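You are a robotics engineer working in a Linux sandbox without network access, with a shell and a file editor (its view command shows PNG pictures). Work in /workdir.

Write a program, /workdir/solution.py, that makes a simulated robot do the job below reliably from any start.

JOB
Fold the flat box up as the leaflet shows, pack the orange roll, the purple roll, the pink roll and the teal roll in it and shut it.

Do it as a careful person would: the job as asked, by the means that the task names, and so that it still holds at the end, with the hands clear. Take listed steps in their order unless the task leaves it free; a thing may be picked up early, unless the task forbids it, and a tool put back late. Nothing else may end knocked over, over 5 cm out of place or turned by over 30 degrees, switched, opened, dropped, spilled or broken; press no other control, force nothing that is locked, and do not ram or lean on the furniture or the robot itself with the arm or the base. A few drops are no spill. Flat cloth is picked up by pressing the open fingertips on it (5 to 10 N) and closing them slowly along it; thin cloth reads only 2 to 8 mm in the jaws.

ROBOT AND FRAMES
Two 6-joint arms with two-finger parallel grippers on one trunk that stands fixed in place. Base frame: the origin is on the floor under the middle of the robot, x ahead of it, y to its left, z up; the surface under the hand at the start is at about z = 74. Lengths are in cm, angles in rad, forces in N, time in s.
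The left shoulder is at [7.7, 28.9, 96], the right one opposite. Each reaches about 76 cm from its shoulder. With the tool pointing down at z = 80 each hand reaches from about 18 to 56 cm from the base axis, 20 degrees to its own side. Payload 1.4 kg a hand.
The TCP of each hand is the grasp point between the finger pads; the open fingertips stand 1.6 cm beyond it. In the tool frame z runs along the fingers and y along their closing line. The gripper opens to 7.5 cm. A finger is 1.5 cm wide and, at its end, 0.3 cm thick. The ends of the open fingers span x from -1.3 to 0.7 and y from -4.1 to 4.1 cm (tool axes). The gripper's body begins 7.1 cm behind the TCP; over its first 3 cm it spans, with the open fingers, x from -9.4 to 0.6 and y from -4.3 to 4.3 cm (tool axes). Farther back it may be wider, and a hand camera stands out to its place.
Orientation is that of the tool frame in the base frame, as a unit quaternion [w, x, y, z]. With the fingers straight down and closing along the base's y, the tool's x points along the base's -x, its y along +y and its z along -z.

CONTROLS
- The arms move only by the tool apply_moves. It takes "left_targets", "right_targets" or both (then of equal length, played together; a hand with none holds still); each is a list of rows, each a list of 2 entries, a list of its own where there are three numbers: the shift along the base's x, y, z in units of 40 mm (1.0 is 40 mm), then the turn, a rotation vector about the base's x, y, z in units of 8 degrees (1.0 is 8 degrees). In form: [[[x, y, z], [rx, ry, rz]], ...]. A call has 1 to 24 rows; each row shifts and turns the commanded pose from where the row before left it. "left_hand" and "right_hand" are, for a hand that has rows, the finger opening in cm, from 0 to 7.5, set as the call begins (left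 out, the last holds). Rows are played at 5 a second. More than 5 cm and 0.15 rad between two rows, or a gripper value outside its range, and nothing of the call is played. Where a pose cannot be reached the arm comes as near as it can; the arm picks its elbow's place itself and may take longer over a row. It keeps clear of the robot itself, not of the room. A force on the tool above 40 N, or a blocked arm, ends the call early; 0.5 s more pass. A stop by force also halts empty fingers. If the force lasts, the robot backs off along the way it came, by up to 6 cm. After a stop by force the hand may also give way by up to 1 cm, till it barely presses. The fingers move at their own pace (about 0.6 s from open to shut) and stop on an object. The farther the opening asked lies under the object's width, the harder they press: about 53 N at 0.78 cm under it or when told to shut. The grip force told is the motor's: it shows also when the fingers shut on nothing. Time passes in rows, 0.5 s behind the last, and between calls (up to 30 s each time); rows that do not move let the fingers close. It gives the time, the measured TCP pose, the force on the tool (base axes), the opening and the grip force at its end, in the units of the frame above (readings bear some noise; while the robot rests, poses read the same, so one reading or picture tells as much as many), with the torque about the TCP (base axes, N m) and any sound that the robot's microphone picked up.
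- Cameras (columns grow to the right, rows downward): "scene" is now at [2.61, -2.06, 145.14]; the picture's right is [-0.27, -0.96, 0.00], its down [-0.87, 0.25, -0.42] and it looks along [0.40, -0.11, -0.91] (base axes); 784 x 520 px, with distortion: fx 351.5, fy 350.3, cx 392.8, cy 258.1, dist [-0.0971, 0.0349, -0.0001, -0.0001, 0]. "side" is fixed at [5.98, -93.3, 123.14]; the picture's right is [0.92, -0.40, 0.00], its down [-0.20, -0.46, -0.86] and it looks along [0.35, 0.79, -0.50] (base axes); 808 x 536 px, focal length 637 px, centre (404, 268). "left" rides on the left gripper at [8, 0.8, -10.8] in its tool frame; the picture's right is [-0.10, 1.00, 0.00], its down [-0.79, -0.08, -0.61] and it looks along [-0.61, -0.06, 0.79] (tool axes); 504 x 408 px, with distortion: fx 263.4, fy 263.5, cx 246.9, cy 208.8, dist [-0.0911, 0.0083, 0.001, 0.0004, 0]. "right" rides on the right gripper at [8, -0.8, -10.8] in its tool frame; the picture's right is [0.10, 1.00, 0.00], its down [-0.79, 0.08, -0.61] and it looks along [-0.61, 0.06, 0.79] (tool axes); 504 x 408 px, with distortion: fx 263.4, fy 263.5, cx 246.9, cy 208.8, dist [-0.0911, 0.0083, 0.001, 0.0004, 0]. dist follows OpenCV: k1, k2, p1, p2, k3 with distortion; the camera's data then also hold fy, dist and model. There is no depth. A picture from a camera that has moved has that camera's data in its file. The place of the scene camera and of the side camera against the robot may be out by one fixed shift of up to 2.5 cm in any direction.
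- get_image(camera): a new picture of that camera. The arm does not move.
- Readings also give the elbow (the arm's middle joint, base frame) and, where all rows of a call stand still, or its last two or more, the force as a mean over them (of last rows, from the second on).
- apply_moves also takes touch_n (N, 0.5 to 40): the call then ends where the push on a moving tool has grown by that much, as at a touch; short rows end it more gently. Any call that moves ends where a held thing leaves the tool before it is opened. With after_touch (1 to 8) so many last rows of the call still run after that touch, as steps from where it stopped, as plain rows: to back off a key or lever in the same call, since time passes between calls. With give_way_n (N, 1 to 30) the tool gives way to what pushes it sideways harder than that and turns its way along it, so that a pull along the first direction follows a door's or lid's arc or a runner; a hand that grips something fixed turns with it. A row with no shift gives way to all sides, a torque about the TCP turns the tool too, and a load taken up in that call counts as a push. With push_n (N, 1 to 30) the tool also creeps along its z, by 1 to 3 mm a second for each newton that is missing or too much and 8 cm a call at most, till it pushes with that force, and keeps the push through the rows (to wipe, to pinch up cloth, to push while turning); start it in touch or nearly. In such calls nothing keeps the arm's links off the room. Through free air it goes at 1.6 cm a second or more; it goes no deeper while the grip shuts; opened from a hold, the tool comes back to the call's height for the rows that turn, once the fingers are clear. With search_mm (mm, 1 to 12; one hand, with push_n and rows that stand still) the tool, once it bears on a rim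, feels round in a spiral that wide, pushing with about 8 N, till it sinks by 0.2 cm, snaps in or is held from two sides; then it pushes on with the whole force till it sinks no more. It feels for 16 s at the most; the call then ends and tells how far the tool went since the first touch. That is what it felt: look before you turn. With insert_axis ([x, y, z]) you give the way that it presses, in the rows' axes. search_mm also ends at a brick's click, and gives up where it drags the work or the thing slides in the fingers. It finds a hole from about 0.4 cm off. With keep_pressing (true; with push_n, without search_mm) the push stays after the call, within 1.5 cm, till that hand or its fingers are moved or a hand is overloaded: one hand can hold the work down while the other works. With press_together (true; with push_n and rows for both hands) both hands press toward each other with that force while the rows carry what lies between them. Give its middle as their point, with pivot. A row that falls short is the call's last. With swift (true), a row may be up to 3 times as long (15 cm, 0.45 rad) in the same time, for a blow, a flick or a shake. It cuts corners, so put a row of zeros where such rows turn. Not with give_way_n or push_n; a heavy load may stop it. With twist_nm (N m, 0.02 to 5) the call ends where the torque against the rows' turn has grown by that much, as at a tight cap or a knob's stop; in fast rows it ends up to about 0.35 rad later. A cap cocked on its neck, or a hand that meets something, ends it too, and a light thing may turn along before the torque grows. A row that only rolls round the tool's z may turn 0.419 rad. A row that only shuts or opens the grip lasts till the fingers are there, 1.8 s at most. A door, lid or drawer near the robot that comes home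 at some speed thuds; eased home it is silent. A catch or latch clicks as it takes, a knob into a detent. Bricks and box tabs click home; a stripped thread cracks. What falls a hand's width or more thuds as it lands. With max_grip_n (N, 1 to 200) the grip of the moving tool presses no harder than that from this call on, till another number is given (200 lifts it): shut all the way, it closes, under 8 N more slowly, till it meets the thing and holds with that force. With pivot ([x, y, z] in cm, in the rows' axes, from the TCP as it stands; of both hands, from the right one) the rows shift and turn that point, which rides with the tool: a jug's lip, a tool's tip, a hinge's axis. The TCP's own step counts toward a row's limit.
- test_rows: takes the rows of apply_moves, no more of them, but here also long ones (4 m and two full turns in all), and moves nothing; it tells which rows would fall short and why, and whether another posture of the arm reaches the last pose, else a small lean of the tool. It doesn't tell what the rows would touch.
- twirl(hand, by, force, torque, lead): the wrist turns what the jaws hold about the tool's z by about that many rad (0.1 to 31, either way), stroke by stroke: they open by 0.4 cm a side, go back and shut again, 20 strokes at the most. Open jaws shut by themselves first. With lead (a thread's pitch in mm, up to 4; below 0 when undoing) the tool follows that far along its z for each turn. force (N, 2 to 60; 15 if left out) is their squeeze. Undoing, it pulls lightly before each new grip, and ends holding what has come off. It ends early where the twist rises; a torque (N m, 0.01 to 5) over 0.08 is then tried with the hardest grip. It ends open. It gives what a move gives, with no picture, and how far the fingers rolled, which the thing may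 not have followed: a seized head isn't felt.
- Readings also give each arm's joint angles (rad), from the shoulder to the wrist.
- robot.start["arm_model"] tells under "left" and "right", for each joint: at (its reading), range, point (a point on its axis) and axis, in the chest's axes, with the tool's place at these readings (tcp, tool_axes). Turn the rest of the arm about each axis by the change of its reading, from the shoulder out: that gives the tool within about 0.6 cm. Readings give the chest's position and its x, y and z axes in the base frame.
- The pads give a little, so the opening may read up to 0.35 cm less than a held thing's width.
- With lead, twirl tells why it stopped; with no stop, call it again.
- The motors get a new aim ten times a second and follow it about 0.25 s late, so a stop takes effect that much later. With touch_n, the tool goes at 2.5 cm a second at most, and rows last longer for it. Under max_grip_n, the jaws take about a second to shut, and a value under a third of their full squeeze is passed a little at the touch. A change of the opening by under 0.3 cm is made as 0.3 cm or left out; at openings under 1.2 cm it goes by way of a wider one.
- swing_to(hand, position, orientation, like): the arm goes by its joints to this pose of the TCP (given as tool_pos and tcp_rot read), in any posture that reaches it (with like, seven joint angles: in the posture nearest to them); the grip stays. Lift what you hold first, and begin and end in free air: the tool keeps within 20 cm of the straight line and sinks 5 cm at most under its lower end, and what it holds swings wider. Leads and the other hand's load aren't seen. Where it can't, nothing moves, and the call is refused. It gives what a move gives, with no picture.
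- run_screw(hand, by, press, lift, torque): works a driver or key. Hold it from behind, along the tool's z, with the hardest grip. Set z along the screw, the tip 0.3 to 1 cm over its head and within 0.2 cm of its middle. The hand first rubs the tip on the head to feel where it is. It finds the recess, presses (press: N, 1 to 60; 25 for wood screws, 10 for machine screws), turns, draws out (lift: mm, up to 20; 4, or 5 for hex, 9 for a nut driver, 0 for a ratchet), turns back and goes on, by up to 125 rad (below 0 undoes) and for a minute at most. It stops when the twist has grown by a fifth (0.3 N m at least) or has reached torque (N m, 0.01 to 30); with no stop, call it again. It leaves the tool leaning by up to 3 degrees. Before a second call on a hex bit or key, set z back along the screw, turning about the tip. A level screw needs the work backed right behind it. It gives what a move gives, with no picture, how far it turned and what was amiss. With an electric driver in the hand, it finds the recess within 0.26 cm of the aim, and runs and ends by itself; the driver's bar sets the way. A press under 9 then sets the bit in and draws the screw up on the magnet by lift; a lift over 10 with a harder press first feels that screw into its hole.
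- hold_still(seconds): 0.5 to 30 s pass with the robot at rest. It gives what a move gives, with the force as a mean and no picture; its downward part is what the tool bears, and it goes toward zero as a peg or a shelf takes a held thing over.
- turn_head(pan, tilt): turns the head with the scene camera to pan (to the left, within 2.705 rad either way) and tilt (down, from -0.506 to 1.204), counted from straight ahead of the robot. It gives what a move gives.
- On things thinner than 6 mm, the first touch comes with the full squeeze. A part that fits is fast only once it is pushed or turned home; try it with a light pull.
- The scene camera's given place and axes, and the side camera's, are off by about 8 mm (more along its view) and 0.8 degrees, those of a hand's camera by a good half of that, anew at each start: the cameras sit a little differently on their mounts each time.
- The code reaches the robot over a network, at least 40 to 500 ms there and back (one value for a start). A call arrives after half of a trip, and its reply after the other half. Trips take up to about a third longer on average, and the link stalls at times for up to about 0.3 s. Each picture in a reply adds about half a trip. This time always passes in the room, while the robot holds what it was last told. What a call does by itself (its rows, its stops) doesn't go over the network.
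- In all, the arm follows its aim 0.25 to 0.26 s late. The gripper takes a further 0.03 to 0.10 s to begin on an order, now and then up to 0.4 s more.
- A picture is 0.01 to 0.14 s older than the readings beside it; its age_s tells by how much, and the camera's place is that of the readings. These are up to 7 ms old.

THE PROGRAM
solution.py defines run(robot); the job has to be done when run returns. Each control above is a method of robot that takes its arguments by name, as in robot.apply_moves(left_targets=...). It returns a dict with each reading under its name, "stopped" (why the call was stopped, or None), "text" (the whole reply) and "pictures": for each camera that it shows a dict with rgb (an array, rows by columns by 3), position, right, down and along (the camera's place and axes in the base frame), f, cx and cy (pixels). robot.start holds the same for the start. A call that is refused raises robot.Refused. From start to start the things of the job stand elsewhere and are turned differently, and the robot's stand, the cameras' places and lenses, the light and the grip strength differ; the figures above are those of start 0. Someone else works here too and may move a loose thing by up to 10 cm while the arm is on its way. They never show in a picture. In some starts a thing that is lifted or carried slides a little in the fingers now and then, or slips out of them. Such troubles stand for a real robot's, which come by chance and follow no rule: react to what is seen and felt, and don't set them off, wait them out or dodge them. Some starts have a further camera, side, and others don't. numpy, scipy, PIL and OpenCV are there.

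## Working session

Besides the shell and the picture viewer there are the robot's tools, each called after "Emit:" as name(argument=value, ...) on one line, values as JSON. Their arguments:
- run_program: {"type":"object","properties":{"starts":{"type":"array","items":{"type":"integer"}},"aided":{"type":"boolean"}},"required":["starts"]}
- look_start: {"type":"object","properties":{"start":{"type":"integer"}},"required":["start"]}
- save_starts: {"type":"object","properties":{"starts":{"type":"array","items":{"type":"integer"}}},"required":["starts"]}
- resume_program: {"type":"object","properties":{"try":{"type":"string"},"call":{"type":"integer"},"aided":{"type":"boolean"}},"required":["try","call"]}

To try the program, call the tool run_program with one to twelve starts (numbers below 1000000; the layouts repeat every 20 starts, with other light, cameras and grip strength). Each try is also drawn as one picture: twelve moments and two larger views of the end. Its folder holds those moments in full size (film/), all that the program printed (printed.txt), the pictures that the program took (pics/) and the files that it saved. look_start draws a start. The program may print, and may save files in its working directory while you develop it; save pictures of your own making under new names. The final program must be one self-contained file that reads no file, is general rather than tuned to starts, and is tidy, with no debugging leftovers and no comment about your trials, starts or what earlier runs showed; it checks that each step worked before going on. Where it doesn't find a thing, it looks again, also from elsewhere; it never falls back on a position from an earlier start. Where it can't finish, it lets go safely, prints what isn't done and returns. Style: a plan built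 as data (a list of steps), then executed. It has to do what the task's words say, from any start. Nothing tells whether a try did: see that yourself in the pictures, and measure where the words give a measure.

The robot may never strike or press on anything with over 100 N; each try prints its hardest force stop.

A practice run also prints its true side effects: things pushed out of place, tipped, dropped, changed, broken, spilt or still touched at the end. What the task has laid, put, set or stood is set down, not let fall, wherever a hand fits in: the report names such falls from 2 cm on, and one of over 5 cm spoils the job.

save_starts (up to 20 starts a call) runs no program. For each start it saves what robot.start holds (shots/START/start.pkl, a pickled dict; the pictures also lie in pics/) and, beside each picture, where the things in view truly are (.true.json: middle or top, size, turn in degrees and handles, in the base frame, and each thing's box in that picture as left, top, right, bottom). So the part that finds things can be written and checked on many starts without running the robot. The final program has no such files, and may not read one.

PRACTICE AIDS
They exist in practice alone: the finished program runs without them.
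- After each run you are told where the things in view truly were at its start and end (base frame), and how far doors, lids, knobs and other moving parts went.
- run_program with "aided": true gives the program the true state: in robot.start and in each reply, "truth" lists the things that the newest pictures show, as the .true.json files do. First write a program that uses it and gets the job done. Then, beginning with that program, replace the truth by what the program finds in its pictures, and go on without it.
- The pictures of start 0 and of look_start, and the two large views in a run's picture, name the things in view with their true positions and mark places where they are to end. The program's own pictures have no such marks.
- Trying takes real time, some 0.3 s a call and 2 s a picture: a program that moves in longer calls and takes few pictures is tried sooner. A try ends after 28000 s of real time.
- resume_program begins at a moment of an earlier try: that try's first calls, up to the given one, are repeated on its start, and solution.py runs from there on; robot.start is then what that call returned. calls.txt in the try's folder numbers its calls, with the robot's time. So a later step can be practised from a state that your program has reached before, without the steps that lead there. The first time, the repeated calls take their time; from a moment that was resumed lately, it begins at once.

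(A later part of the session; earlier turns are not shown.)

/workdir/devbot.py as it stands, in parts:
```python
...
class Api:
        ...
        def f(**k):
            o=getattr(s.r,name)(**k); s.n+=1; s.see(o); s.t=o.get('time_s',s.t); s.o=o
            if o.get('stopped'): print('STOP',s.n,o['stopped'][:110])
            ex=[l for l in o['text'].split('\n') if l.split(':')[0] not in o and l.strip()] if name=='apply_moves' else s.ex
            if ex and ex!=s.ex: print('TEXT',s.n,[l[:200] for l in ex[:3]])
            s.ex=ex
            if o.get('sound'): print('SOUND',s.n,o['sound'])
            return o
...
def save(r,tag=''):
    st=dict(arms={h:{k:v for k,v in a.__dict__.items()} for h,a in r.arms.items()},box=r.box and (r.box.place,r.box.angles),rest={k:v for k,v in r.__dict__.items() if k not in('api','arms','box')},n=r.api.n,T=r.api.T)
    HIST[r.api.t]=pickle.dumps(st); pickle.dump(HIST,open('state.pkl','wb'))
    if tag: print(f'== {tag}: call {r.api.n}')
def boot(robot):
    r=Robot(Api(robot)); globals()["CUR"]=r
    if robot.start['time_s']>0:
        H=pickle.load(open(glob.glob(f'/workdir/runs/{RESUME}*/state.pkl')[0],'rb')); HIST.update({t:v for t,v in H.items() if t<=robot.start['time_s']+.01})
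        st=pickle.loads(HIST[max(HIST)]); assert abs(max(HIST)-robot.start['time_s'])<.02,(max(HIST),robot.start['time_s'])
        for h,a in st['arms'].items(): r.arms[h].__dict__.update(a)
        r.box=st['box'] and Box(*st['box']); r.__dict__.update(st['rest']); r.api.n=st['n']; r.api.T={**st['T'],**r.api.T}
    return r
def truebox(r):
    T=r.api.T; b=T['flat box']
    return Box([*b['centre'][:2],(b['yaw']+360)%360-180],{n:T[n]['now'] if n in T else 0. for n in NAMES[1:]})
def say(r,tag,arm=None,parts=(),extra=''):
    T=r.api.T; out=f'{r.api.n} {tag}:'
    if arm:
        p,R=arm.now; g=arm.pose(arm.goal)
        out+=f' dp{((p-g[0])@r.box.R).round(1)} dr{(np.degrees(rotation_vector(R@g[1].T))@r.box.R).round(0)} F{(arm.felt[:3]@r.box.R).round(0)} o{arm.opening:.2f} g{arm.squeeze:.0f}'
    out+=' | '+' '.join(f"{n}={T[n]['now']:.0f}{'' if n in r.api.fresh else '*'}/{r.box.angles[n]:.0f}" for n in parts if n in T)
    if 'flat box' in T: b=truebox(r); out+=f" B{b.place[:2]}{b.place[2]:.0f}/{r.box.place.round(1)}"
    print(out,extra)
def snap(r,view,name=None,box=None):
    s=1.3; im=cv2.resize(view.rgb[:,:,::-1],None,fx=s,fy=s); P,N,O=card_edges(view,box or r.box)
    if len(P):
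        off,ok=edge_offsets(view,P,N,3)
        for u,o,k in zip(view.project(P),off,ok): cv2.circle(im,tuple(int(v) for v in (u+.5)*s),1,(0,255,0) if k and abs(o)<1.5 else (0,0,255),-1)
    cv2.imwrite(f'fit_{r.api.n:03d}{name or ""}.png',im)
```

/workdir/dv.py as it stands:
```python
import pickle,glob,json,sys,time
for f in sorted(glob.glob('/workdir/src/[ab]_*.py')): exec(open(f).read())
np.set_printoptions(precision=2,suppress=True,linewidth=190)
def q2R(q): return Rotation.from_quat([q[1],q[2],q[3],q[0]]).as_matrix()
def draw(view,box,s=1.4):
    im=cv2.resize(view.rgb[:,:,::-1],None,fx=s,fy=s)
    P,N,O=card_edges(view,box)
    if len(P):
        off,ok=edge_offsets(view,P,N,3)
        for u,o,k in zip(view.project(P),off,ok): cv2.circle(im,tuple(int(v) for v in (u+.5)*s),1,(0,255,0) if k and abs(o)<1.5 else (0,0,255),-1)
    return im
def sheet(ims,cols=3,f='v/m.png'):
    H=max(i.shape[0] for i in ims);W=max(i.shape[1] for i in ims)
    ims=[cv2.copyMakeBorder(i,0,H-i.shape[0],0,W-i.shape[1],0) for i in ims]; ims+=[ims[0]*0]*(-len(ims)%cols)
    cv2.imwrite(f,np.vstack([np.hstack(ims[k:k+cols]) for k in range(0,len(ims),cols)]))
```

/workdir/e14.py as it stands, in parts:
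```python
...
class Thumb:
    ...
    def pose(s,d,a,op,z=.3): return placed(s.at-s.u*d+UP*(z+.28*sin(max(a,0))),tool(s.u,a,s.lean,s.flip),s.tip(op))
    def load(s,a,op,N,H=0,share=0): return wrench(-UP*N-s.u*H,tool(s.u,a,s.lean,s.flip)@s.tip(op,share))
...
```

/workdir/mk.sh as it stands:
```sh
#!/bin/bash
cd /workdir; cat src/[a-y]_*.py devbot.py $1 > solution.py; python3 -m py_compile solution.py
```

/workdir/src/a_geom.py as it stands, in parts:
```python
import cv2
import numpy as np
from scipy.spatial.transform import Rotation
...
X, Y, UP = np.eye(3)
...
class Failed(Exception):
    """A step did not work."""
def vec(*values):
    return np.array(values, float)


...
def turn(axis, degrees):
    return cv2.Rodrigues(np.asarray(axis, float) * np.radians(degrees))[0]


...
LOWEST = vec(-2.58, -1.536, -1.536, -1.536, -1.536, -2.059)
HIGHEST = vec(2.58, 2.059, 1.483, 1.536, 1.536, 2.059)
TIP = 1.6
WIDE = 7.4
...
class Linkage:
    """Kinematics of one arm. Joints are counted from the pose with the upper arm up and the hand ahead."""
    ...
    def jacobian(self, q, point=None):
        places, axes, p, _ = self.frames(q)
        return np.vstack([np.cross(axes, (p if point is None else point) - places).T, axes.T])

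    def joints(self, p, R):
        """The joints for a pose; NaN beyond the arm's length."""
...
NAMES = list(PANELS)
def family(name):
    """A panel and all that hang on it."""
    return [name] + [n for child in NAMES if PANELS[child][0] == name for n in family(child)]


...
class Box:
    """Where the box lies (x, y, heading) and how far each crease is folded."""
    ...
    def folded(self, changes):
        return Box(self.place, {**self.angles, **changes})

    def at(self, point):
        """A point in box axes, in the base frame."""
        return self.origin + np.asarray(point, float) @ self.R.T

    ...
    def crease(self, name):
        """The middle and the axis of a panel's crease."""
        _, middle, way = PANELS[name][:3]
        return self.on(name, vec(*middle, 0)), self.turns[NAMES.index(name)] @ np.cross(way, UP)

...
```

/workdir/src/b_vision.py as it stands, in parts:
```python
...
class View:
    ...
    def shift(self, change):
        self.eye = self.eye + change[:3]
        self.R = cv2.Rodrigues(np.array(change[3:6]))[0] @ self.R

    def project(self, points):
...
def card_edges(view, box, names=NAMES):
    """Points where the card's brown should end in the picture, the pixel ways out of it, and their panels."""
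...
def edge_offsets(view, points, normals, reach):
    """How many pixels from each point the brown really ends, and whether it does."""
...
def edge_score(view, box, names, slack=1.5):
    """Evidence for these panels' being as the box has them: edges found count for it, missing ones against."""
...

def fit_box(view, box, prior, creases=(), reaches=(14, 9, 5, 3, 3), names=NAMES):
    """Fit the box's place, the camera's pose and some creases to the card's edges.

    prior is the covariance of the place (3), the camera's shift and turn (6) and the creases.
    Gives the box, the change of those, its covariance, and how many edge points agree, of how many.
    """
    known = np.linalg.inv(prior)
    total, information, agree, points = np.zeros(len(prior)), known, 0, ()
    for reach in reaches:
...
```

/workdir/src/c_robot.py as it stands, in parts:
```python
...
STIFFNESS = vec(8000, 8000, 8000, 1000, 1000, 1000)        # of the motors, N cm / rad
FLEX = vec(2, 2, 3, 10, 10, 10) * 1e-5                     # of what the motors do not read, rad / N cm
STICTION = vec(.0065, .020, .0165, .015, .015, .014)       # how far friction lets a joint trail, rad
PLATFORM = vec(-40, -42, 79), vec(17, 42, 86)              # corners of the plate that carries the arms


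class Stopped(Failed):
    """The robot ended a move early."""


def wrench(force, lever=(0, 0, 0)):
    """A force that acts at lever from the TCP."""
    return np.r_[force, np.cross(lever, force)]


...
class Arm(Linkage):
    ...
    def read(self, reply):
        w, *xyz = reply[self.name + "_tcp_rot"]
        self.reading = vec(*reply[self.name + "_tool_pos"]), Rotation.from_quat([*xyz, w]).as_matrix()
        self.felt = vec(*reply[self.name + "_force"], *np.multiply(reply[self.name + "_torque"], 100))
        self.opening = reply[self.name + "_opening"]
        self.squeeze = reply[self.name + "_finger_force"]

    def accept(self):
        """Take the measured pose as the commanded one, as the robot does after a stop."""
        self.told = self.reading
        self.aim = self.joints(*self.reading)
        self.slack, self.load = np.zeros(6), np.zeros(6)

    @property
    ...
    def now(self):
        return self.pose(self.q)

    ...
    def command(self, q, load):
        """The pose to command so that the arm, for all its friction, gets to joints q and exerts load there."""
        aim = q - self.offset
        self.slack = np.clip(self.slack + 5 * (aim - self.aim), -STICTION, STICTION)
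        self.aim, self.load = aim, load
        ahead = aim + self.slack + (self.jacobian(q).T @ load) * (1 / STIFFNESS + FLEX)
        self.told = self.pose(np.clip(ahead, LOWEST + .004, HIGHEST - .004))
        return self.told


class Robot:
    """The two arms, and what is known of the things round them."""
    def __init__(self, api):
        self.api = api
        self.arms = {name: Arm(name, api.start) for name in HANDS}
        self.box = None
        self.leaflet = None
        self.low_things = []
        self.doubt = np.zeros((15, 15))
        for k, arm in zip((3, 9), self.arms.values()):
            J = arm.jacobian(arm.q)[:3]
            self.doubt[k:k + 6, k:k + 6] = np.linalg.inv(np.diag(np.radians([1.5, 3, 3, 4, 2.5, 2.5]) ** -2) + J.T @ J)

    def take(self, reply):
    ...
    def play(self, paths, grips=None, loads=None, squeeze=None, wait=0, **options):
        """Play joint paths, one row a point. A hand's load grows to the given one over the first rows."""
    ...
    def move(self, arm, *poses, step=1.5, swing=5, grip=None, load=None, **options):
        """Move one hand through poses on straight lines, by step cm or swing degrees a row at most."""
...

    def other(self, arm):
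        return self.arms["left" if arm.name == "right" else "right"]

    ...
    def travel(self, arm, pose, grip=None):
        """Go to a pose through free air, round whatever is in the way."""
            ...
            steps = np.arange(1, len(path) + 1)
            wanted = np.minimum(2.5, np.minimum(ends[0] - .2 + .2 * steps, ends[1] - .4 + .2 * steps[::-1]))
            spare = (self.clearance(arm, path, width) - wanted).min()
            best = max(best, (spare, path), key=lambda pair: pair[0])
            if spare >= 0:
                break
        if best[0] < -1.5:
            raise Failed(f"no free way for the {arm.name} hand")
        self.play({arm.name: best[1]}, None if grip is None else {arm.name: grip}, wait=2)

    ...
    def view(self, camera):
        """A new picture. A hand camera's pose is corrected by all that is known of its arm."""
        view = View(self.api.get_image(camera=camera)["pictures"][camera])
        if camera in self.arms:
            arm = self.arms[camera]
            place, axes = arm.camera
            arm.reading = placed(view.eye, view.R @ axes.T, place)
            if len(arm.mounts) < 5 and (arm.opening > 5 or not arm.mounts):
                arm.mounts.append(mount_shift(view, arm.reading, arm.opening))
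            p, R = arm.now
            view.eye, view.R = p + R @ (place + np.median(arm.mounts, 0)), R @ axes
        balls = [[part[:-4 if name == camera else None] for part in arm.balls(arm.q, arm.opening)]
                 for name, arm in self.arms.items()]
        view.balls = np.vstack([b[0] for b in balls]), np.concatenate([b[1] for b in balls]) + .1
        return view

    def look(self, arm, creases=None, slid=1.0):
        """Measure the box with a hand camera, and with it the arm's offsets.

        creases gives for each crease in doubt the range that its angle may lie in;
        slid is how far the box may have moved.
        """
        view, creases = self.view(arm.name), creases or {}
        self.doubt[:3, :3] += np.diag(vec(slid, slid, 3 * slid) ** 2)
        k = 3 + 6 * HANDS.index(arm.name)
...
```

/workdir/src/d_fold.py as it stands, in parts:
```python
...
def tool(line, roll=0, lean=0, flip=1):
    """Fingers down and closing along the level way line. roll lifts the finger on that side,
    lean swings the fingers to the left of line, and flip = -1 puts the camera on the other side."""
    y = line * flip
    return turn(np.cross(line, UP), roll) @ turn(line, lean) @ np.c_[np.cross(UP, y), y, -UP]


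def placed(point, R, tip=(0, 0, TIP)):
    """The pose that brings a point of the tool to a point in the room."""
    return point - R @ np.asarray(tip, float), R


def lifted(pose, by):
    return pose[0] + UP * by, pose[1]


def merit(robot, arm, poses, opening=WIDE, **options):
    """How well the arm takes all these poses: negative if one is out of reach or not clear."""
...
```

View /workdir/v/m.png

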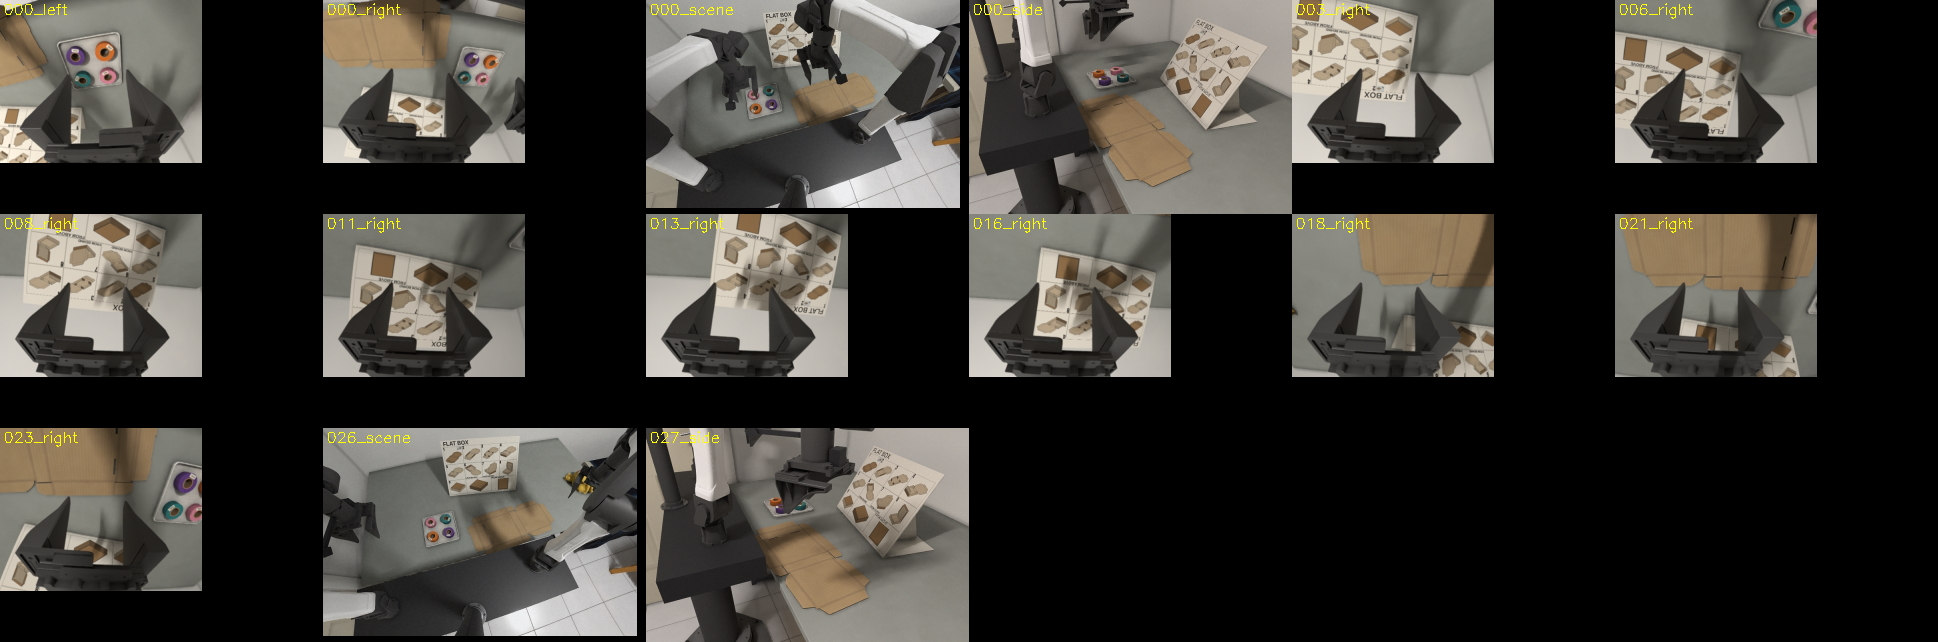

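```bash
cd /workdir; python - <<'EOF'
import re
s=open('src/b_vision.py').read()
i=s.index('def fit_box(')
s=s[:i]+'''class Fit:
    """A camera's pose against the box, and some creases, fitted to the card's edges.

    prior is the covariance of the camera's shift and turn; creases gives each free crease's spread.
    """

    def __init__(self, view, box, prior, creases, reaches, start=np.zeros(6), names=NAMES):
        self.view = view = copy.copy(view)
        view.shift(start)
        known = np.diag(np.r_[np.zeros(6), [1 / spread ** 2 for spread in creases.values()]])
        known[:6, :6] = np.linalg.inv(prior)
        total, information, self.agree, self.count = np.r_[start, np.zeros(len(creases))], known, 0, 0
        for reach in reaches:
            points, normals, owners = card_edges(view, box, names)
            if len(points) < 8:
                break
            offsets, found = edge_offsets(view, points, normals, reach)
            motions = [-axis + 0 * points for axis in np.eye(3)] + [-np.cross(axis, points - view.eye) for axis in np.eye(3)]
            for name in creases:
                middle, axis = box.crease(name)
                moved = np.isin(owners, [NAMES.index(n) for n in family(name)])
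                motions.append(np.cross(axis, points - middle) * moved[:, None] * np.radians(1))
            J = ((view.project(points + 1e-4 * np.array(motions)) - view.project(points)) * normals).sum(-1).T / 1e-4
            change = np.zeros(len(total))
            for scale in np.geomspace(reach, max(.7, reach / 6), 6):
                weight = found / (1 + ((offsets - J @ change) / scale) ** 2) ** 2 / (2.5 * scale) ** 2
                information = (J.T * weight) @ J + known
                change = np.linalg.solve(information, (J.T * weight) @ offsets - known @ total)
            total += change
            view.shift(change)
            box = box.folded({n: box.angles[n] + d for n, d in zip(creases, change[6:])})
            self.agree, self.count = int((found & (np.abs(offsets - J @ change) < 1.5)).sum()), len(points)
        self.box, self.change, spread = box, total[:6], np.linalg.inv(information)
        self.spread, self.spreads = spread[:6, :6], dict(zip(creases, np.sqrt(np.diag(spread)[6:])))
        self.score = edge_score(view, box, NAMES, 1) - self.change @ known[:6, :6] @ self.change

    @property
    def good(self):
        return self.agree >= max(30, .6 * self.count)


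def best_fit(view, box, prior, loose, ranges):
    """The best of several fits. loose gives the spread of creases that are about known, ranges the span of the rest."""
    pixels = view.focal[0] * np.sqrt(np.trace(prior[:3, :3]) / np.sum((view.eye - box.origin) ** 2) + np.trace(prior[3:, 3:]))
    reaches = [r for r in (40, 30, 20, 14, 9) if r < 2 * pixels] + [6, 4, 3]
    unsure = {n for name in ranges for n in family(name)}
    starts = [np.zeros(6)]
    if pixels > 12:
        starts += list(np.random.default_rng(0).multivariate_normal(np.zeros(6), prior, 5))
    sure = [n for n in NAMES if n not in unsure]
    fits = [Fit(view, box, prior, loose, reaches, start, names) for start in starts for names in ([sure, NAMES] if ranges else [sure])]
    best = max(fits, key=lambda fit: fit.score)
    free = {**loose, **{name: 8.0 for name in ranges}}
    for name in list(ranges) * min(2, len(ranges)):
        seed, angles = best, np.arange(ranges[name][0], ranges[name][1] + 1, 2.0)
        scores = np.array([edge_score(seed.view, seed.box.folded({name: a}), family(name)) for a in angles])
        peaks = [i for i in np.argsort(-scores) if scores[i] >= scores[max(0, i - 3):i + 4].max()]
        fits = [Fit(view, seed.box.folded({name: angles[i]}), prior, free, (6, 4, 3), seed.change) for i in peaks[:4]]
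        best = max(fits, key=lambda fit: fit.score)
    return best
'''
open('src/b_vision.py','w').write(s)
s=open('src/a_geom.py').read()
s=s.replace('import cv2\n','import copy\n\nimport cv2\n',1); open('src/a_geom.py','w').write(s)
s=open('src/c_robot.py').read()
i=s.index('    def look(self')
s=s[:i]+'''    def look(self, camera, ranges=None, slid=.6):
        """Measure the box with a camera, and with it that camera's own errors.

        ranges gives for each crease in doubt the span that its angle may lie in;
        slid is how far the box may have moved.
        """
        view, box, ranges = self.view(camera), self.box, ranges or {}
        doubt = self.doubt + np.diag(np.r_[slid, slid, 3 * slid, np.zeros(18)] ** 2)
        link = np.zeros((6, 21))
        link[:, :3] = -np.array([[*X, 0, 0, 0], [*Y, 0, 0, 0], np.radians([*np.cross(UP, view.eye - box.origin), *UP])]).T
        arm = self.arms.get(camera)
        link[:, ERRORS[camera]] = arm.jacobian(arm.q, view.eye) if arm else np.eye(6)
        prior = link @ doubt @ link.T + np.diag(vec(.15, .15, .15, .007, .007, .007) ** 2)
        loose = {name: 3.0 for name in NAMES[1:] if box.angles[name] and name not in ranges}
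        fit = best_fit(view, box, prior, loose if arm else {}, ranges)
        self.seen = fit
        if not fit.good:
            raise Failed("the box is not seen where it should be")
        gain = doubt @ link.T @ np.linalg.inv(prior)
        change = gain @ fit.change
        self.doubt = doubt - gain @ (prior - fit.spread) @ gain.T
        for name, each in self.arms.items():
            each.offset = each.offset + change[ERRORS[name]]
        self.scene_error = self.scene_error + change[ERRORS["scene"]]
        self.box = Box(box.place + change[:3], fit.box.angles)
        return fit
'''
s=s.replace('''        self.doubt = np.zeros((15, 15))
        for k, arm in zip((3, 9), self.arms.values()):
            J = arm.jacobian(arm.q)[:3]
            self.doubt[k:k + 6, k:k + 6] = np.linalg.inv(np.diag(np.radians([1.5, 3, 3, 4, 2.5, 2.5]) ** -2) + J.T @ J)
''','''        self.scene_error = np.zeros(6)
        self.doubt = np.diag(np.r_[np.zeros(15), 1.5, 1.5, 1.5, .012, .012, .012] ** 2)
        for name, arm in self.arms.items():
            J = arm.jacobian(arm.q)[:3]
            self.doubt[ERRORS[name], ERRORS[name]] = np.linalg.inv(np.diag(np.radians([1.5, 3, 3, 4, 2.5, 2.5]) ** -2) + J.T @ J)
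''')
s=s.replace('''class Stopped(Failed)''','''ERRORS = {"left": slice(3, 9), "right": slice(9, 15), "scene": slice(15, 21)}


class Stopped(Failed)''').replace('carries the arms\n\n\nERRORS','carries the arms\nERRORS')
s=s.replace('''            view.eye, view.R = p + R @ (place + np.median(arm.mounts, 0)), R @ axes
''','''            view.eye, view.R = p + R @ (place + np.median(arm.mounts, 0)), R @ axes
        else:
            view.shift(self.scene_error)
''')
s=s.replace('''        self.slack, self.load = np.zeros(6), np.zeros(6)
''','''        self.slack, self.trim, self.load = np.zeros((3, 6))
''')
s=s.replace('ahead = aim + self.slack + (','ahead = aim + self.slack + self.trim + (')
s=s.replace('''    def other(self, arm):''','''    def settle(self, arm, within=.12):
        """Trim the command until the free hand is where it was sent."""
        for _ in range(4):
            error = arm.goal - arm.q
            effects = arm.jacobian(arm.q, arm.now[0] + TIP * arm.now[1][:, 2]) * error * vec(1, 1, 1, 8, 8, 8)[:, None]
            if np.linalg.norm(effects.sum(1)) < within:
                return
            wrong = np.linalg.norm(effects, axis=0) > within / 2
            arm.trim = np.clip(arm.trim + error * wrong * .8, -.04, .04)
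            arm.slack = np.where(wrong, np.sign(error) * STICTION, arm.slack)
            self.move(arm, wait=1)

    def other(self, arm):''')
s=s.replace('''        self.play({arm.name: best[1]}, None''','''        arm.trim = np.zeros(6)
        self.play({arm.name: best[1]}, None''')
open('src/c_robot.py','w').write(s)
EOF
cat > t11.py <<'EOF'
exec(open('dv.py').read()); exec(open('src/c_robot.py').read()); exec(open('src/d_fold.py').read())
class Kin: pass
class A:
    def get_image(s,camera): return dict(pictures={camera:s.pic})
for n in (18,9):
    D,T,_=pickle.load(open(f'runs/023_start{n}/cal.pkl','rb')); b=T['flat box']; a=A(); a.start=pickle.load(open(f'shots/{n}/start.pkl','rb')); r=Robot(a)
    for arm in r.arms.values(): arm.felt*=0; arm.reading=(vec(20,60*np.sign(arm.base[1]),110),tool(Y))
    r.box=Box(vec(*b['centre'][:2],(b['yaw']+360)%360-180)); print(r.box.place); r.box=Box(r.box.place+[1.2,-1,1]); r.doubt[:3,:3]=np.diag(vec(1.5,1.5,1.5)**2)
    for k,(h,a.pic,pose,q,ff,op) in enumerate(D):
        if k in range(8,22) or k>27: continue
        if k==22: r.arms['right'].reading=(vec(20,-60,110),tool(Y))
        r.arms[h].opening=op; t=time.time()
        try: f=r.look(h,slid=0); print(h[0],r.box.place,np.degrees(r.arms[h].offset).round(1),f.change[:3],np.degrees(f.change[3:]).round(1),f.agree,f.count,round(time.time()-t,1))
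        except Failed as e: print(h,e,r.seen.agree,r.seen.count)
EOF
python t11.py
```

```text
[ 39.5 -10.4  -7. ]
r [ 40.48 -10.53  -6.11] [-0.1 -1.3  0.6 -2.2 -0.5 -1. ] [ 0.78 -1.02 -0.04] [ 0.5 -3.3  0.8] 181 205 1.3
r [ 40.33 -10.57  -6.46] [-0.  -1.6  1.1 -3.  -0.5 -0.4] [ 0.21  0.1  -0.15] [ 0.5 -0.7 -0.2] 210 215 0.2
r [ 40.43 -10.5   -6.3 ] [-0.1 -1.2  0.8 -2.9 -0.4 -0.6] [-0.   -0.08 -0.17] [-0.4  0.4 -0.1] 179 179 0.2
r [ 40.53 -10.46  -6.32] [-0.1 -1.   0.6 -2.7 -0.4 -0.6] [-0.14  0.03  0.03] [-0.3  0.1  0.4] 178 189 0.2
r [ 40.69 -10.34  -6.47] [ 0.  -0.7  0.2 -2.9 -0.5 -0.4] [-0.15  0.05 -0.3 ] [ 0.4 -0.4  0.1] 265 287 0.3
r [ 40.69 -10.35  -6.46] [ 0.  -0.7  0.2 -2.9 -0.5 -0.4] [-0.   -0.04  0.02] [-0.2 -0.   0.2] 150 151 0.1
r [ 40.69 -10.36  -6.4 ] [-0.  -0.7  0.3 -3.  -0.5 -0.5] [ 0.14 -0.   -0.16] [ 0.1 -0.1 -0.2] 191 200 0.1
r [ 40.69 -10.37  -6.43] [ 0.  -0.6  0.2 -3.  -0.5 -0.5] [ 0.02  0.11 -0.03] [ 0.1 -0.   0.2] 150 161 0.1
l [ 40.38 -10.02  -5.84] [ 1.   2.5 -3.   3.4  3.6 -1.3] [1.08 0.22 0.2 ] [ 4.3 -0.1  3. ] 243 288 1.4
l [40.12 -9.58 -5.22] [ 1.3  1.6 -1.9  2.9  3.4 -1.9] [ 0.56 -0.27  0.21] [-0.8 -0.2  0.3] 156 168 0.2
l [40.04 -9.42 -4.99] [ 1.3  1.2 -1.4  2.8  3.1 -2. ] [-0.07 -0.19  0.32] [-0.5  0.3 -0.3] 134 142 0.2
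l [40.06 -9.45 -5.08] [ 1.3  1.3 -1.6  2.9  3.2 -1.9] [ 0.01  0.09 -0.06] [ 0.6 -0.1  0.3] 184 203 0.3
l [40.03 -9.41 -5.  ] [ 1.3  1.3 -1.5  3.   3.3 -2. ] [ 0.16  0.02 -0.01] [ 0.7 -0.3 -0.1] 263 291 0.3
l [39.98 -9.33 -4.87] [ 1.4  1.2 -1.3  3.   3.2 -2. ] [-0.06  0.05 -0.15] [ 0.1  0.8 -0.6] 140 155 0.1
[ 43.9 -13.4  10. ]
r [ 44.14 -13.82  10.16] [ 0.6 -0.1 -0.4 -0.3 -1.8 -1.6] [ 0.51 -0.42 -0.06] [-1.1 -1.3  3.4] 179 194 1.0
r [ 44.12 -13.78  10.27] [ 0.5 -0.3  0.  -0.5 -1.7 -1.6] [-0.18 -0.13 -0.08] [ 0.   0.2 -0.2] 140 152 0.2
r [ 43.94 -13.73  10.12] [ 0.6 -0.6  0.5 -0.8 -1.7 -1.3] [ 0.13 -0.13 -0.04] [ 0.1 -0.3 -0.2] 209 240 0.2
r [ 43.83 -13.72  10.16] [ 0.6 -0.7  0.8 -0.8 -1.6 -1.4] [ 0.01 -0.17 -0.07] [-0.1  0.4 -0.1] 141 155 0.2
r [ 43.81 -13.71  10.12] [ 0.6 -0.8  1.  -0.9 -1.7 -1.3] [-0.12 -0.06  0.01] [-0.4 -0.1  0. ] 161 171 0.3
r [ 43.7  -13.75  10.1 ] [ 0.6 -1.   1.4 -1.1 -1.6 -1.2] [-0.03 -0.1  -0.12] [-0.1  0.2 -0.1] 169 182 0.1
r [ 43.74 -13.73  10.18] [ 0.6 -0.9  1.3 -1.1 -1.6 -1.3] [ 0.01 -0.02 -0.05] [ 0.2  0.2 -0.3] 236 248 0.1
r [ 43.72 -13.73  10.11] [ 0.6 -0.9  1.3 -1.1 -1.5 -1.3] [ 0.02  0.03 -0.03] [0.2 0.1 0.4] 134 135 0.1
l [ 43.98 -14.11   9.45] [-0.9 -1.5  1.8 -3.8 -0.9 -2.6] [-1.23 -0.73 -0.22] [-3.7 -1.1  1.9] 224 246 1.4
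l [ 44.27 -14.69   8.55] [-1.  -0.6  0.5 -4.1 -1.  -1.8] [-0.21  0.25 -0.41] [-1.1 -0.9 -0. ] 247 265 0.3
l [ 44.29 -14.71   8.5 ] [-1.1 -0.6  0.8 -4.2 -1.  -1.6] [-0.34  0.01 -0.21] [ 0.3  0.3 -0.9] 229 237 0.3
l [ 44.34 -14.83   8.32] [-1.2 -0.4  0.4 -4.  -1.1 -1.4] [-0.28  0.06 -0.04] [-0.   0.2 -0. ] 348 376 0.2
l [ 44.35 -14.84   8.31] [-1.2 -0.4  0.4 -4.  -1.1 -1.4] [-0.02 -0.03  0.02] [-0.   0.  -0.3] 267 280 0.3
l [ 44.35 -14.82   8.28] [-1.2 -0.4  0.5 -4.1 -1.1 -1.4] [ 0.09  0.02 -0.16] [ 0.2 -0.2  0.5] 213 216 0.1
```

```bash
cd /workdir; cat > t12.py <<'EOF'
exec(open('dv.py').read()); exec(open('src/c_robot.py').read()); exec(open('src/d_fold.py').read())
L=Linkage(vec(6,-30,96))
for nm,pt,u in (('near',(30,-16),-X),('nearF',(30,-11),-X),('far',(37.5,-16),X),('farF',(37.5,-11),X),('nwing',(30,-37),-X),('fwing',(37.5,-37),X),('flap',(34,-41),-Y),('inner',(34,-6),Y)):
  for a,op in ((0,6.8),(20,6.3),(35,5),(35,3.5),(45,5)):
    res=[]
    for lean in range(-30,31,10):
      for f in (1,-1):
        R=tool(u,a,lean,f); tip=vec(0,-f*op/2,TIP); p,R=placed(vec(*pt,74.3),R,tip); q=L.joints(p,R)
        if not np.nan_to_num(np.minimum(q-LOWEST,HIGHEST-q).min(),nan=-1)>.05: continue
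        J=L.jacobian(q); w=wrench(-UP*20,R@tip); dq=(J.T@w)*(1/STIFFNESS+FLEX); m=np.minimum(q+dq-LOWEST,HIGHEST-q-dq).min()
        res.append((round(np.linalg.norm(L.pose(q+dq)[0]-p),1),lean,f,round(m,2)))
    print(nm,a,op,sorted(res)[:2],[r for r in res if r[1]==0])
EOF
python t12.py | sed 's/np.float64//g'; grep -h -i "block" runs/*/printed.txt | head -5; grep -h -i block runs/*/calls.txt | cut -c1-300 | head
```

```text
near 0 6.8 [((4.2), 10, 1, (0.82)), ((4.6), 0, 1, (0.68))] [((4.6), 0, 1, (0.68)), ((7.2), 0, -1, (0.05))]
near 20 6.3 [((3.0), -10, 1, (0.91)), ((3.3), -20, 1, (0.85))] [((3.7), 0, 1, (0.86)), ((3.8), 0, -1, (0.14))]
near 35 5 [((5.8), -30, 1, (0.73)), ((5.8), -20, 1, (0.75))] [((7.1), 0, 1, (0.66)), ((6.1), 0, -1, (0.19))]
near 35 3.5 [((6.1), -30, 1, (0.72)), ((6.2), -20, 1, (0.76))] [((7.4), 0, 1, (0.66)), ((6.4), 0, -1, (0.2))]
near 45 5 [((7.7), -30, -1, (0.37)), ((7.8), -20, -1, (0.32))] [((9.4), 0, 1, (0.5)), ((8.2), 0, -1, (0.23))]
nearF 0 6.8 [((4.5), 10, 1, (1.0)), ((4.8), 0, 1, (0.84))] [((4.8), 0, 1, (0.84))]
nearF 20 6.3 [((3.6), -10, 1, (0.89)), ((4.1), -20, 1, (0.93))] [((4.1), 0, 1, (0.82))]
nearF 35 5 [((5.8), -30, 1, (0.82)), ((5.8), -20, 1, (0.75))] [((7.2), 0, 1, (0.6)), ((6.1), 0, -1, (0.08))]
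nearF 35 3.5 [((6.0), -30, 1, (0.83)), ((6.1), -20, 1, (0.75))] [((7.5), 0, 1, (0.6)), ((6.4), 0, -1, (0.09))]
nearF 45 5 [((7.4), -30, -1, (0.23)), ((7.4), -20, -1, (0.2))] [((9.4), 0, 1, (0.43)), ((8.0), 0, -1, (0.13))]
far 0 6.8 [((4.7), 0, -1, (0.97)), ((4.8), 10, -1, (0.89))] [((5.7), 0, 1, (0.22)), ((4.7), 0, -1, (0.97))]
far 20 6.3 [((6.7), -20, -1, (1.13)), ((6.8), -10, -1, (0.99))] [((10.2), 0, 1, (0.21)), ((7.7), 0, -1, (0.84))]
far 35 5 [((7.8), -20, -1, (0.93)), ((8.0), -30, -1, (1.04))] [((13.9), 0, 1, (0.22)), ((10.1), 0, -1, (0.58))]
far 35 3.5 [((7.8), -20, -1, (0.91)), ((8.1), -30, -1, (1.05))] [((14.2), 0, 1, (0.21)), ((10.2), 0, -1, (0.56))]
far 45 5 [((8.2), -20, -1, (0.82)), ((8.4), -30, -1, (0.94))] [((15.4), 0, 1, (0.22)), ((10.7), 0, -1, (0.46))]
farF 0 6.8 [((5.2), 0, -1, (0.92)), ((5.5), 10, -1, (1.01))] [((6.5), 0, 1, (0.09)), ((5.2), 0, -1, (0.92))]
farF 20 6.3 [((7.0), -10, -1, (1.13)), ((7.2), -20, -1, (1.0))] [((7.9), 0, -1, (0.99))]
farF 35 5 [((8.1), -20, -1, (1.11)), ((8.6), -30, -1, (1.01))] [((10.0), 0, -1, (0.74))]
farF 35 3.5 [((8.2), -20, -1, (1.12)), ((8.6), -30, -1, (1.01))] [((10.1), 0, -1, (0.72))]
farF 45 5 [((8.6), -20, -1, (1.0)), ((9.0), -30, -1, (0.93))] [((10.6), 0, -1, (0.62))]
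nwing 0 6.8 [((4.2), -10, -1, (0.61)), ((4.7), 0, -1, (0.5))] [((6.3), 0, 1, (0.36)), ((4.7), 0, -1, (0.5))]
nwing 20 6.3 [((2.7), 10, -1, (0.75)), ((2.7), 20, -1, (0.66))] [((3.3), 0, 1, (0.37)), ((3.4), 0, -1, (0.83))]
nwing 35 5 [((6.3), 20, -1, (0.58)), ((6.4), 30, -1, (0.51))] [((6.5), 0, 1, (0.37)), ((7.1), 0, -1, (0.71))]
nwing 35 3.5 [((6.6), 20, -1, (0.58)), ((6.8), 0, 1, (0.37))] [((6.8), 0, 1, (0.37)), ((7.4), 0, -1, (0.71))]
nwing 45 5 [((8.7), 10, 1, (0.42)), ((8.7), 30, -1, (0.48))] [((8.8), 0, 1, (0.37)), ((9.4), 0, -1, (0.56))]
fwing 0 6.8 [((4.0), 20, -1, (0.19)), ((4.3), -10, 1, (0.71))] [((4.3), 0, 1, (0.8)), ((4.9), 0, -1, (0.41))]
fwing 20 6.3 [((6.6), 20, 1, (0.92)), ((7.0), 10, 1, (0.79))] [((7.9), 0, 1, (0.68)), ((9.4), 0, -1, (0.43))]
fwing 35 5 [((7.6), 30, 1, (0.87)), ((7.8), 20, 1, (0.68))] [((10.8), 0, 1, (0.4)), ((13.1), 0, -1, (0.28))]
fwing 35 3.5 [((7.7), 30, 1, (0.85)), ((7.9), 20, 1, (0.66))] [((11.0), 0, 1, (0.38)), ((13.4), 0, -1, (0.25))]
fwing 45 5 [((7.9), 30, 1, (0.76)), ((8.2), 20, 1, (0.56))] [((11.6), 0, 1, (0.27)), ((14.6), 0, -1, (0.14))]
flap 0 6.8 [((3.4), 0, -1, (1.05)), ((4.3), 10, -1, (0.85))] [((3.4), 0, -1, (1.05))]
flap 20 6.3 [((4.4), 0, -1, (0.91)), ((4.7), -10, -1, (1.03))] [((4.4), 0, -1, (0.91))]
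flap 35 5 [((5.6), 0, -1, (0.88)), ((6.0), -10, -1, (1.05))] [((5.6), 0, -1, (0.88))]
flap 35 3.5 [((5.7), 0, -1, (0.88)), ((6.2), -10, -1, (1.06))] [((5.7), 0, -1, (0.88))]
flap 45 5 [((6.4), 0, -1, (0.9)), ((6.6), 10, -1, (0.67))] [((6.4), 0, -1, (0.9))]
inner 0 6.8 [((5.1), 0, 1, (0.91)), ((5.6), -10, 1, (1.05))] [((5.1), 0, 1, (0.91))]
inner 20 6.3 [((6.3), 10, 1, (0.99)), ((6.8), 0, 1, (1.12))] [((6.8), 0, 1, (1.12))]
inner 35 5 [((7.6), 10, 1, (1.13)), ((8.0), 20, 1, (0.93))] [((8.3), 0, 1, (0.95))]
inner 35 3.5 [((7.6), 10, 1, (1.14)), ((8.0), 20, 1, (0.93))] [((8.4), 0, 1, (0.94))]
inner 45 5 [((8.2), 10, 1, (1.01)), ((8.6), 20, 1, (0.97))] [((8.8), 0, 1, (0.87))]
STOP stopped in row 1 (left hand): the arm was blocked (hand on something outside); the commanded pose is now the measured one
STOP stopped in row 6 (left hand): the arm was blocked (hand on something outside); the commanded pose is now the measured one
STOP stopped in row 5 (left hand): the arm was blocked (hand on something outside); the commanded pose is now the measured one
STOP stopped in row 9 (right hand): the arm was blocked (hand on something outside); the commanded pose is now the measured one
STOP stopped in row 9 (right hand): the arm was blocked (hand on something outside); the commanded pose is now the measured one
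```

```bash
cd /workdir; sed -i 's/def snap(r,view,name=None,box=None):/def snap(r,fit,name=None):\n    view,box=fit.view,fit.box/; s/card_edges(view,box or r.box)/card_edges(view,box)/' devbot.py
cat > e15.py <<'EOF'
def calibrate(r,arm,spots):
    for (x,y,z),head,roll,lean in spots:
        opts=[placed(r.box.at((x+dx,y+dy,z)),tool(turn(UP,head+dh)@Y,roll,lean+dl)) for dx in (0,-4,4) for dy in (0,5) for dh in (0,-25,25) for dl in (0,-15,-30,-45,15)]
        ok=[o for o in opts if merit(r,arm,[o])>1]
        r.travel(arm,ok[0],WIDE); f=r.look(arm.name,slid=0); snap(r,f)
        say(r,'cal',arm,extra=f'{np.degrees(arm.offset).round(1)} {f.change[:3]} {np.degrees(f.change[3:]).round(1)} {f.agree}/{f.count}')
def ramp(r,arm,pt,u,a,lean,f,way,base=0*UP):
    R=tool(u,a,lean,f); tip=vec(0,-f*2.5,TIP); P=placed(vec(*pt,74.3),R,tip)
    r.travel(arm,lifted(P,3),5); r.move(arm,lifted(P,1),step=.5,wait=1); say(r,'before',arm); n=r.api.n; r.settle(arm); say(r,f'settled {r.api.n-n}',arm)
    r.move(arm,P,step=.3,load=wrench(-UP*3,R@tip),wait=2)
    try:
        for N in np.arange(10,40,3.):
            r.move(arm,load=wrench(way*N+base,R@tip),wait=3)
            if N>15 or base.any(): print(N,'F',arm.felt[:3].round(0),'d',(arm.told[0]-arm.reading[0]).round(1),'%.1f'%np.linalg.norm(arm.told[0]-arm.reading[0]),'dq',np.degrees(arm.joints(*arm.told)-arm.joints(*arm.reading)).round(0),'tip',(arm.now[0]+arm.now[1]@tip-vec(*pt,74.3)).round(1))
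    except Stopped: pass
    r.move(arm,P,load=wrench(-UP*2,R@tip),wait=2); r.move(arm,lifted(P,4))
def run(robot):
    r=boot(robot); R=r.arms['right']; L=r.arms['left']; r.box=truebox(r); r.doubt[:3,:3]=np.diag(vec(1,1,2)**2)
    r.leaflet=vec(r.api.T['label roll tray']['centre'][0]+17,0,74),vec(-.866,0,.5)
    r.travel(L,(vec(28,32,100),tool(Y)))
    calibrate(r,R,[((2,0,16),0,0,0),((0,-4,8),90,15,0),((-2,-8,8),-60,-20,0),((0,-18,9),0,15,-20)]); save(r,'cal')
    ramp(r,R,(35,-16),-X,0,0,1,-UP)
    ramp(r,R,(39,-16),X,35,0,-1,-UP)
    ramp(r,R,(35,-16),-X,35,-20,1,-UP)
EOF
./mk.sh e15.py; python mock.py 18 | tail -3 | cut -c1-200
```

```text
5 cal: dp[-0. -0.  0.] dr[ 0.  0. -0.] F[0. 0. 0.] o7.40 g0 |  B[ 39.5 -10.4]-7/[ 39.5 -10.5  -6.9] [ 0.   0.2 -0.2  0.2 -0.  -0. ] [ 0.04  0.03 -0.05] [-0.   0.1  0. ] 159/187
8 cal: dp[-0. -0. -0.] dr[-0.  0. -0.] F[0. 0. 0.] o7.40 g0 |  B[ 39.5 -10.4]-7/[ 39.5 -10.4  -6.9] [ 0.   0.2 -0.1  0.1 -0.  -0.1] [-0.05 -0.03 -0.03] [ 0.  -0.1  0. ] 145/147
10 cal: dp[-0. -0.  0.] dr[ 0.  0. -0.] F[0. 0. 0.] o7.40 g0 |  B[ 39.5 -10.4]-7/[ 39.5 -10.5  -6.9] [ 0.   0.1 -0.   0.  -0.  -0. ] [-0.    0.02 -0.02] [-0.  0.  0.] 136/136Traceback (most recent call last):
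  File "/workdir/mock.py", line 46, in <module>
    G['run'](m)
    ~~~~~~~~^^^
  File "solution.py", line 838, in run
    calibrate(r,R,[((2,0,16),0,0,0),((0,-4,8),90,15,0),((-2,-8,8),-60,-20,0),((0,-18,9),0,15,-20)]); save(r,'cal')
                                                                                                     ~~~~^^^^^^^^^
  File "solution.py", line 790, in save
    HIST[r.api.t]=pickle.dumps(st); pickle.dump(HIST,open('state.pkl','wb'))
                  ~~~~~~~~~~~~^^^^
_pickle.PicklingError: Can't pickle <class 'sol.Fit'>: import of module 'sol' failed
```

```bash
cd /workdir; sed -i "s/if k not in('api','arms','box')}/if k not in('api','arms','box','seen')}/" devbot.py; ./mk.sh e15.py; python mock.py 18 | tail -3 | cut -c1-200
```

```text
31.0 F [0. 0. 0.] d [ 3.3 -1.5 -9.8] 10.4 dq [ -0.   9.   3. -23.  -7.  -4.] tip [-0. -0.  0.]
34.0 F [0. 0. 0.] d [  3.6  -1.6 -10.5] 11.2 dq [ -0.  10.   4. -25.  -8.  -5.] tip [-0. -0.  0.]
37.0 F [0. 0. 0.] d [  4.   -1.7 -11.3] 12.1 dq [ -0.  10.   4. -27.  -9.  -5.] tip [-0. -0.  0.]
```

Emit:
run_program(starts=[18], aided=true)

```text
start 18: the program ran to its end; ended at 103 s after 63 calls; force stops 3, the hardest at 42 N; side effects: none; picture: runs/028_start18/film.png
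truly, at the start (base frame, cm): flat box middle [39.5, -10.4, 74.1], turned 173.0 degrees; orange roll middle [35.6, 22.7, 75.5], turned -141.0 degrees; flat box inside top [39.4, -10.5, 74.3], turned 173.0 degrees; purple roll middle [35.4, 14.1, 75.5], turned -106.0 degrees; pink roll middle [44.2, 22.6, 75.5], turned -71.0 degrees; teal roll middle [44.0, 14.0, 75.5], turned -36.0 degrees; flat box right side middle [29.4, -9.2, 74.1], turned to 0.0 degrees (shut 90.0, open 0.0); flat box right front ear middle [30.7, 1.5, 74.1], turned to 0.0 degrees (shut 90.0, open 0.0); label roll tray middle [39.8, 18.4, 74.6], turned -91.0 degrees; flat box right back ear middle [28.2, -19.7, 74.1], turned to 0.0 degrees (shut 90.0, open 0.0); flat box front wall middle [40.7, 0.2, 74.1], turned to -0.0 degrees (shut 90.0, open 0.0); flat box wall top middle [40.9, 2.5, 74.1], turned to 0.0 degrees (shut 90.0, open 0.0); flat box back wall middle [38.2, -20.9, 74.1], turned to -0.0 degrees (shut 90.0, open 0.0); flat box inner wall middle [41.2, 4.7, 74.1], turned to 0.0 degrees (shut 90.0, open 0.0); flat box right lid wing middle [27.9, -30.2, 74.1], turned to 0.0 degrees (shut 90.0, open 0.0); flat box left side middle [49.5, -11.5, 74.1], turned to 0.0 degrees (shut 90.0, open 0.0)
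truly, at the end (base frame, cm): flat box middle [39.8, -10.3, 74.2], turned 173.0 degrees; orange roll middle [35.6, 22.7, 75.5], turned -141.0 degrees; flat box inside top [39.8, -10.5, 74.3], turned 173.0 degrees; purple roll middle [35.4, 14.1, 75.5], turned -106.0 degrees; pink roll middle [44.2, 22.6, 75.5], turned -71.0 degrees; teal roll middle [44.0, 14.0, 75.5], turned -36.0 degrees; flat box right back ear middle [28.6, -19.6, 74.2], turned to 0.0 degrees (shut 90.0, open 0.0); flat box back wall middle [38.6, -20.9, 74.2], turned to 0.0 degrees (shut 90.0, open 0.0); flat box right side middle [29.7, -9.2, 74.2], turned to 0.0 degrees (shut 90.0, open 0.0); flat box right lid wing middle [28.3, -30.1, 74.2], turned to 0.0 degrees (shut 90.0, open 0.0); flat box lid middle [37.4, -30.9, 74.2], turned to -0.0 degrees (shut 90.0, open 0.0); flat box left back ear middle [48.6, -22.0, 74.2], turned to 0.0 degrees (shut 90.0, open 0.0); flat box left side middle [49.8, -11.5, 74.2], turned to 0.0 degrees (shut 90.0, open 0.0); flat box right front ear middle [31.0, 1.5, 74.2], turned to 0.0 degrees (shut 90.0, open 0.0); flat box front wall middle [41.0, 0.2, 74.2], turned to 0.0 degrees (shut 90.0, open 0.0); flat box left lid wing middle [46.5, -32.2, 74.2], turned to -0.0 degrees (shut 90.0, open 0.0)
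truly, parts that move: flat box right side turns from 90 (shut) to 0 (open) degrees: 0 at the start, 0 to 0 on the way, 0 at the end; flat box right front ear turns from 90 (shut) to 0 (open) degrees: 0 at the start, 0 to 0 on the way, 0 at the end; flat box right back ear turns from 90 (shut) to 0 (open) degrees: 0 at the start, 0 to 0 on the way, 0 at the end; flat box front wall turns from 90 (shut) to 0 (open) degrees: -0 at the start, -0 to -0 on the way, 0 at the end; flat box wall top turns from 90 (shut) to 0 (open) degrees: 0 at the start, 0 to 0 on the way, -0 at the end; flat box back wall turns from 90 (shut) to 0 (open) degrees: -0 at the start, -0 to -0 on the way, 0 at the end; flat box inner wall turns from 90 (shut) to 0 (open) degrees: 0 at the start, 0 to 0 on the way, 0 at the end; flat box right lid wing turns from 90 (shut) to 0 (open) degrees: 0 at the start, 0 to 0 on the way, 0 at the end
-0. -0.] F[ 1.  0. -2.] o5.00 g0 |  B[ 39.5 -10.4]-7/[ 40.2 -10.6  -6. ] 
16.0 F [ 0.  2. 23.] d [-3.3 -0.6 -2.9] 4.4 dq [ 0.  5.  2. -1.  4.  1.] tip [0.2 0.  0.5]
19.0 F [-0.  1. 28.] d [-4.  -0.7 -3.3] 5.2 dq [ 0.  6.  3. -2.  5.  1.] tip [ 0.2 -0.   0.6]
22.0 F [ 2.  1. 28.] d [-4.4 -0.7 -3.5] 5.7 dq [ 0.  6.  3. -2.  6.  1.] tip [ 0.1 -0.1  0.4]
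25.0 F [ 2. -0. 32.] d [-5.  -0.8 -3.7] 6.3 dq [ 0.  7.  3. -2.  7.  1.] tip [ 0.1 -0.2  0.4]
28.0 F [ 2.  1. 35.] d [-5.6 -0.9 -4.1] 7.0 dq [ 0.  7.  4. -2.  8.  1.] tip [ 0.2 -0.1  0.5]
31.0 F [ 2.  1. 37.] d [-6.3 -1.  -4.4] 7.7 dq [ 0.  8.  4. -2.  9.  1.] tip [ 0.2 -0.2  0.5]
STOP 26 stopped in row 4 (right hand): the force on the tool passed its limit at 42 N (the readings are from after the
30 before: dp[-0.7 -0.4 -0.5] dr[-1.  1.  0.] F[1. 1. 2.] o5.00 g0 |  B[ 39.5 -10.4]-7/[ 40.2 -10.6  -6. ] 
34 settled 4: dp[-0.1 -0.2 -0.1] dr[-0.  0. -0.] F[ 2.  1. -2.] o5.00 g0 |  B[ 39.5 -10.4]-7/[ 40.2 -10.6  -6. ] 
16.0 F [-4. -1. 26.] d [-5.9 -1.5 -5. ] 7.9 dq [-0.  5.  2.  5.  9.  2.] tip [-0.1 -0.4  0.6]
19.0 F [-4. -1. 30.] d [-7.  -1.8 -5.5] 9.0 dq [-0.  6.  3.  6. 11.  2.] tip [-0.2 -0.6  0.5]
22.0 F [-5. -1. 33.] d [-8.3 -2.2 -6. ] 10.5 dq [-0.  7.  3.  7. 12.  3.] tip [-0.2 -0.7  0.6]
25.0 F [-6. -2. 38.] d [-9.7 -2.7 -6.5] 12.0 dq [-0.  7.  4.  9. 14.  4.] tip [-0.1 -0.7  0.7]
STOP 42 stopped in row 4 (right hand): the force on the tool passed its limit at 41 N (the readings are from after the
46 before: dp[-0.9 -0.9 -0.3] dr[-0.  2.  2.] F[-0.  1.  2.] o5.00 g0 |  B[ 39.8 -10.3]-7/[ 40.2 -10.6  -6. ] 
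50 settled 4: dp[ 0.1 -0.   0.1] dr[ 0. -0.  0.] F[ 3.  0. -1.] o5.00 g0 |  B[ 39.8 -10.3]-7/[ 40.2 -10.6  -6. ] 
16.0 F [ 1. -1. 21.] d [ 1.9  0.3 -5. ] 5.4 dq [  1.   4.   1. -12.  -2.   1.] tip [0.2 0.  0.9]
19.0 F [-0. -2. 27.] d [ 2.3  0.2 -5.9] 6.3 dq [  1.   5.   2. -14.  -3.   1.] tip [0.2 0.1 1.1]
22.0 F [ 1. -2. 28.] d [ 2.6  0.1 -6.7] 7.2 dq [  1.   6.   2. -17.  -4.   0.] tip [0.3 0.1 1.1]
25.0 F [ 3. -1. 32.] d [ 3.  -0.  -7.5] 8.1 dq [  1.   6.   2. -19.  -4.  -0.] tip [0.4 0.1 1.2]
28.0 F [ 1. -2. 33.] d [ 3.5 -0.1 -8.1] 8.8 dq [  1.   6.   2. -21.  -5.  -1.] tip [0. 0. 1.]
31.0 F [ 2. -2. 36.] d [ 4.1 -0.2 -8.8] 9.7 dq [  1.   7.   2. -23.  -6.  -1.] tip [-0.1 -0.   1. ]
34.0 F [ 2. -2. 40.] d [ 4.3 -0.3 -9.6] 10.5 dq [  1.   8.   3. -25.  -7.  -1.] tip [-0.   0.   1.1]
STOP 61 stopped in row 2 (right hand): the force on the tool passed its limit at 41 N (the readings are from after the
```

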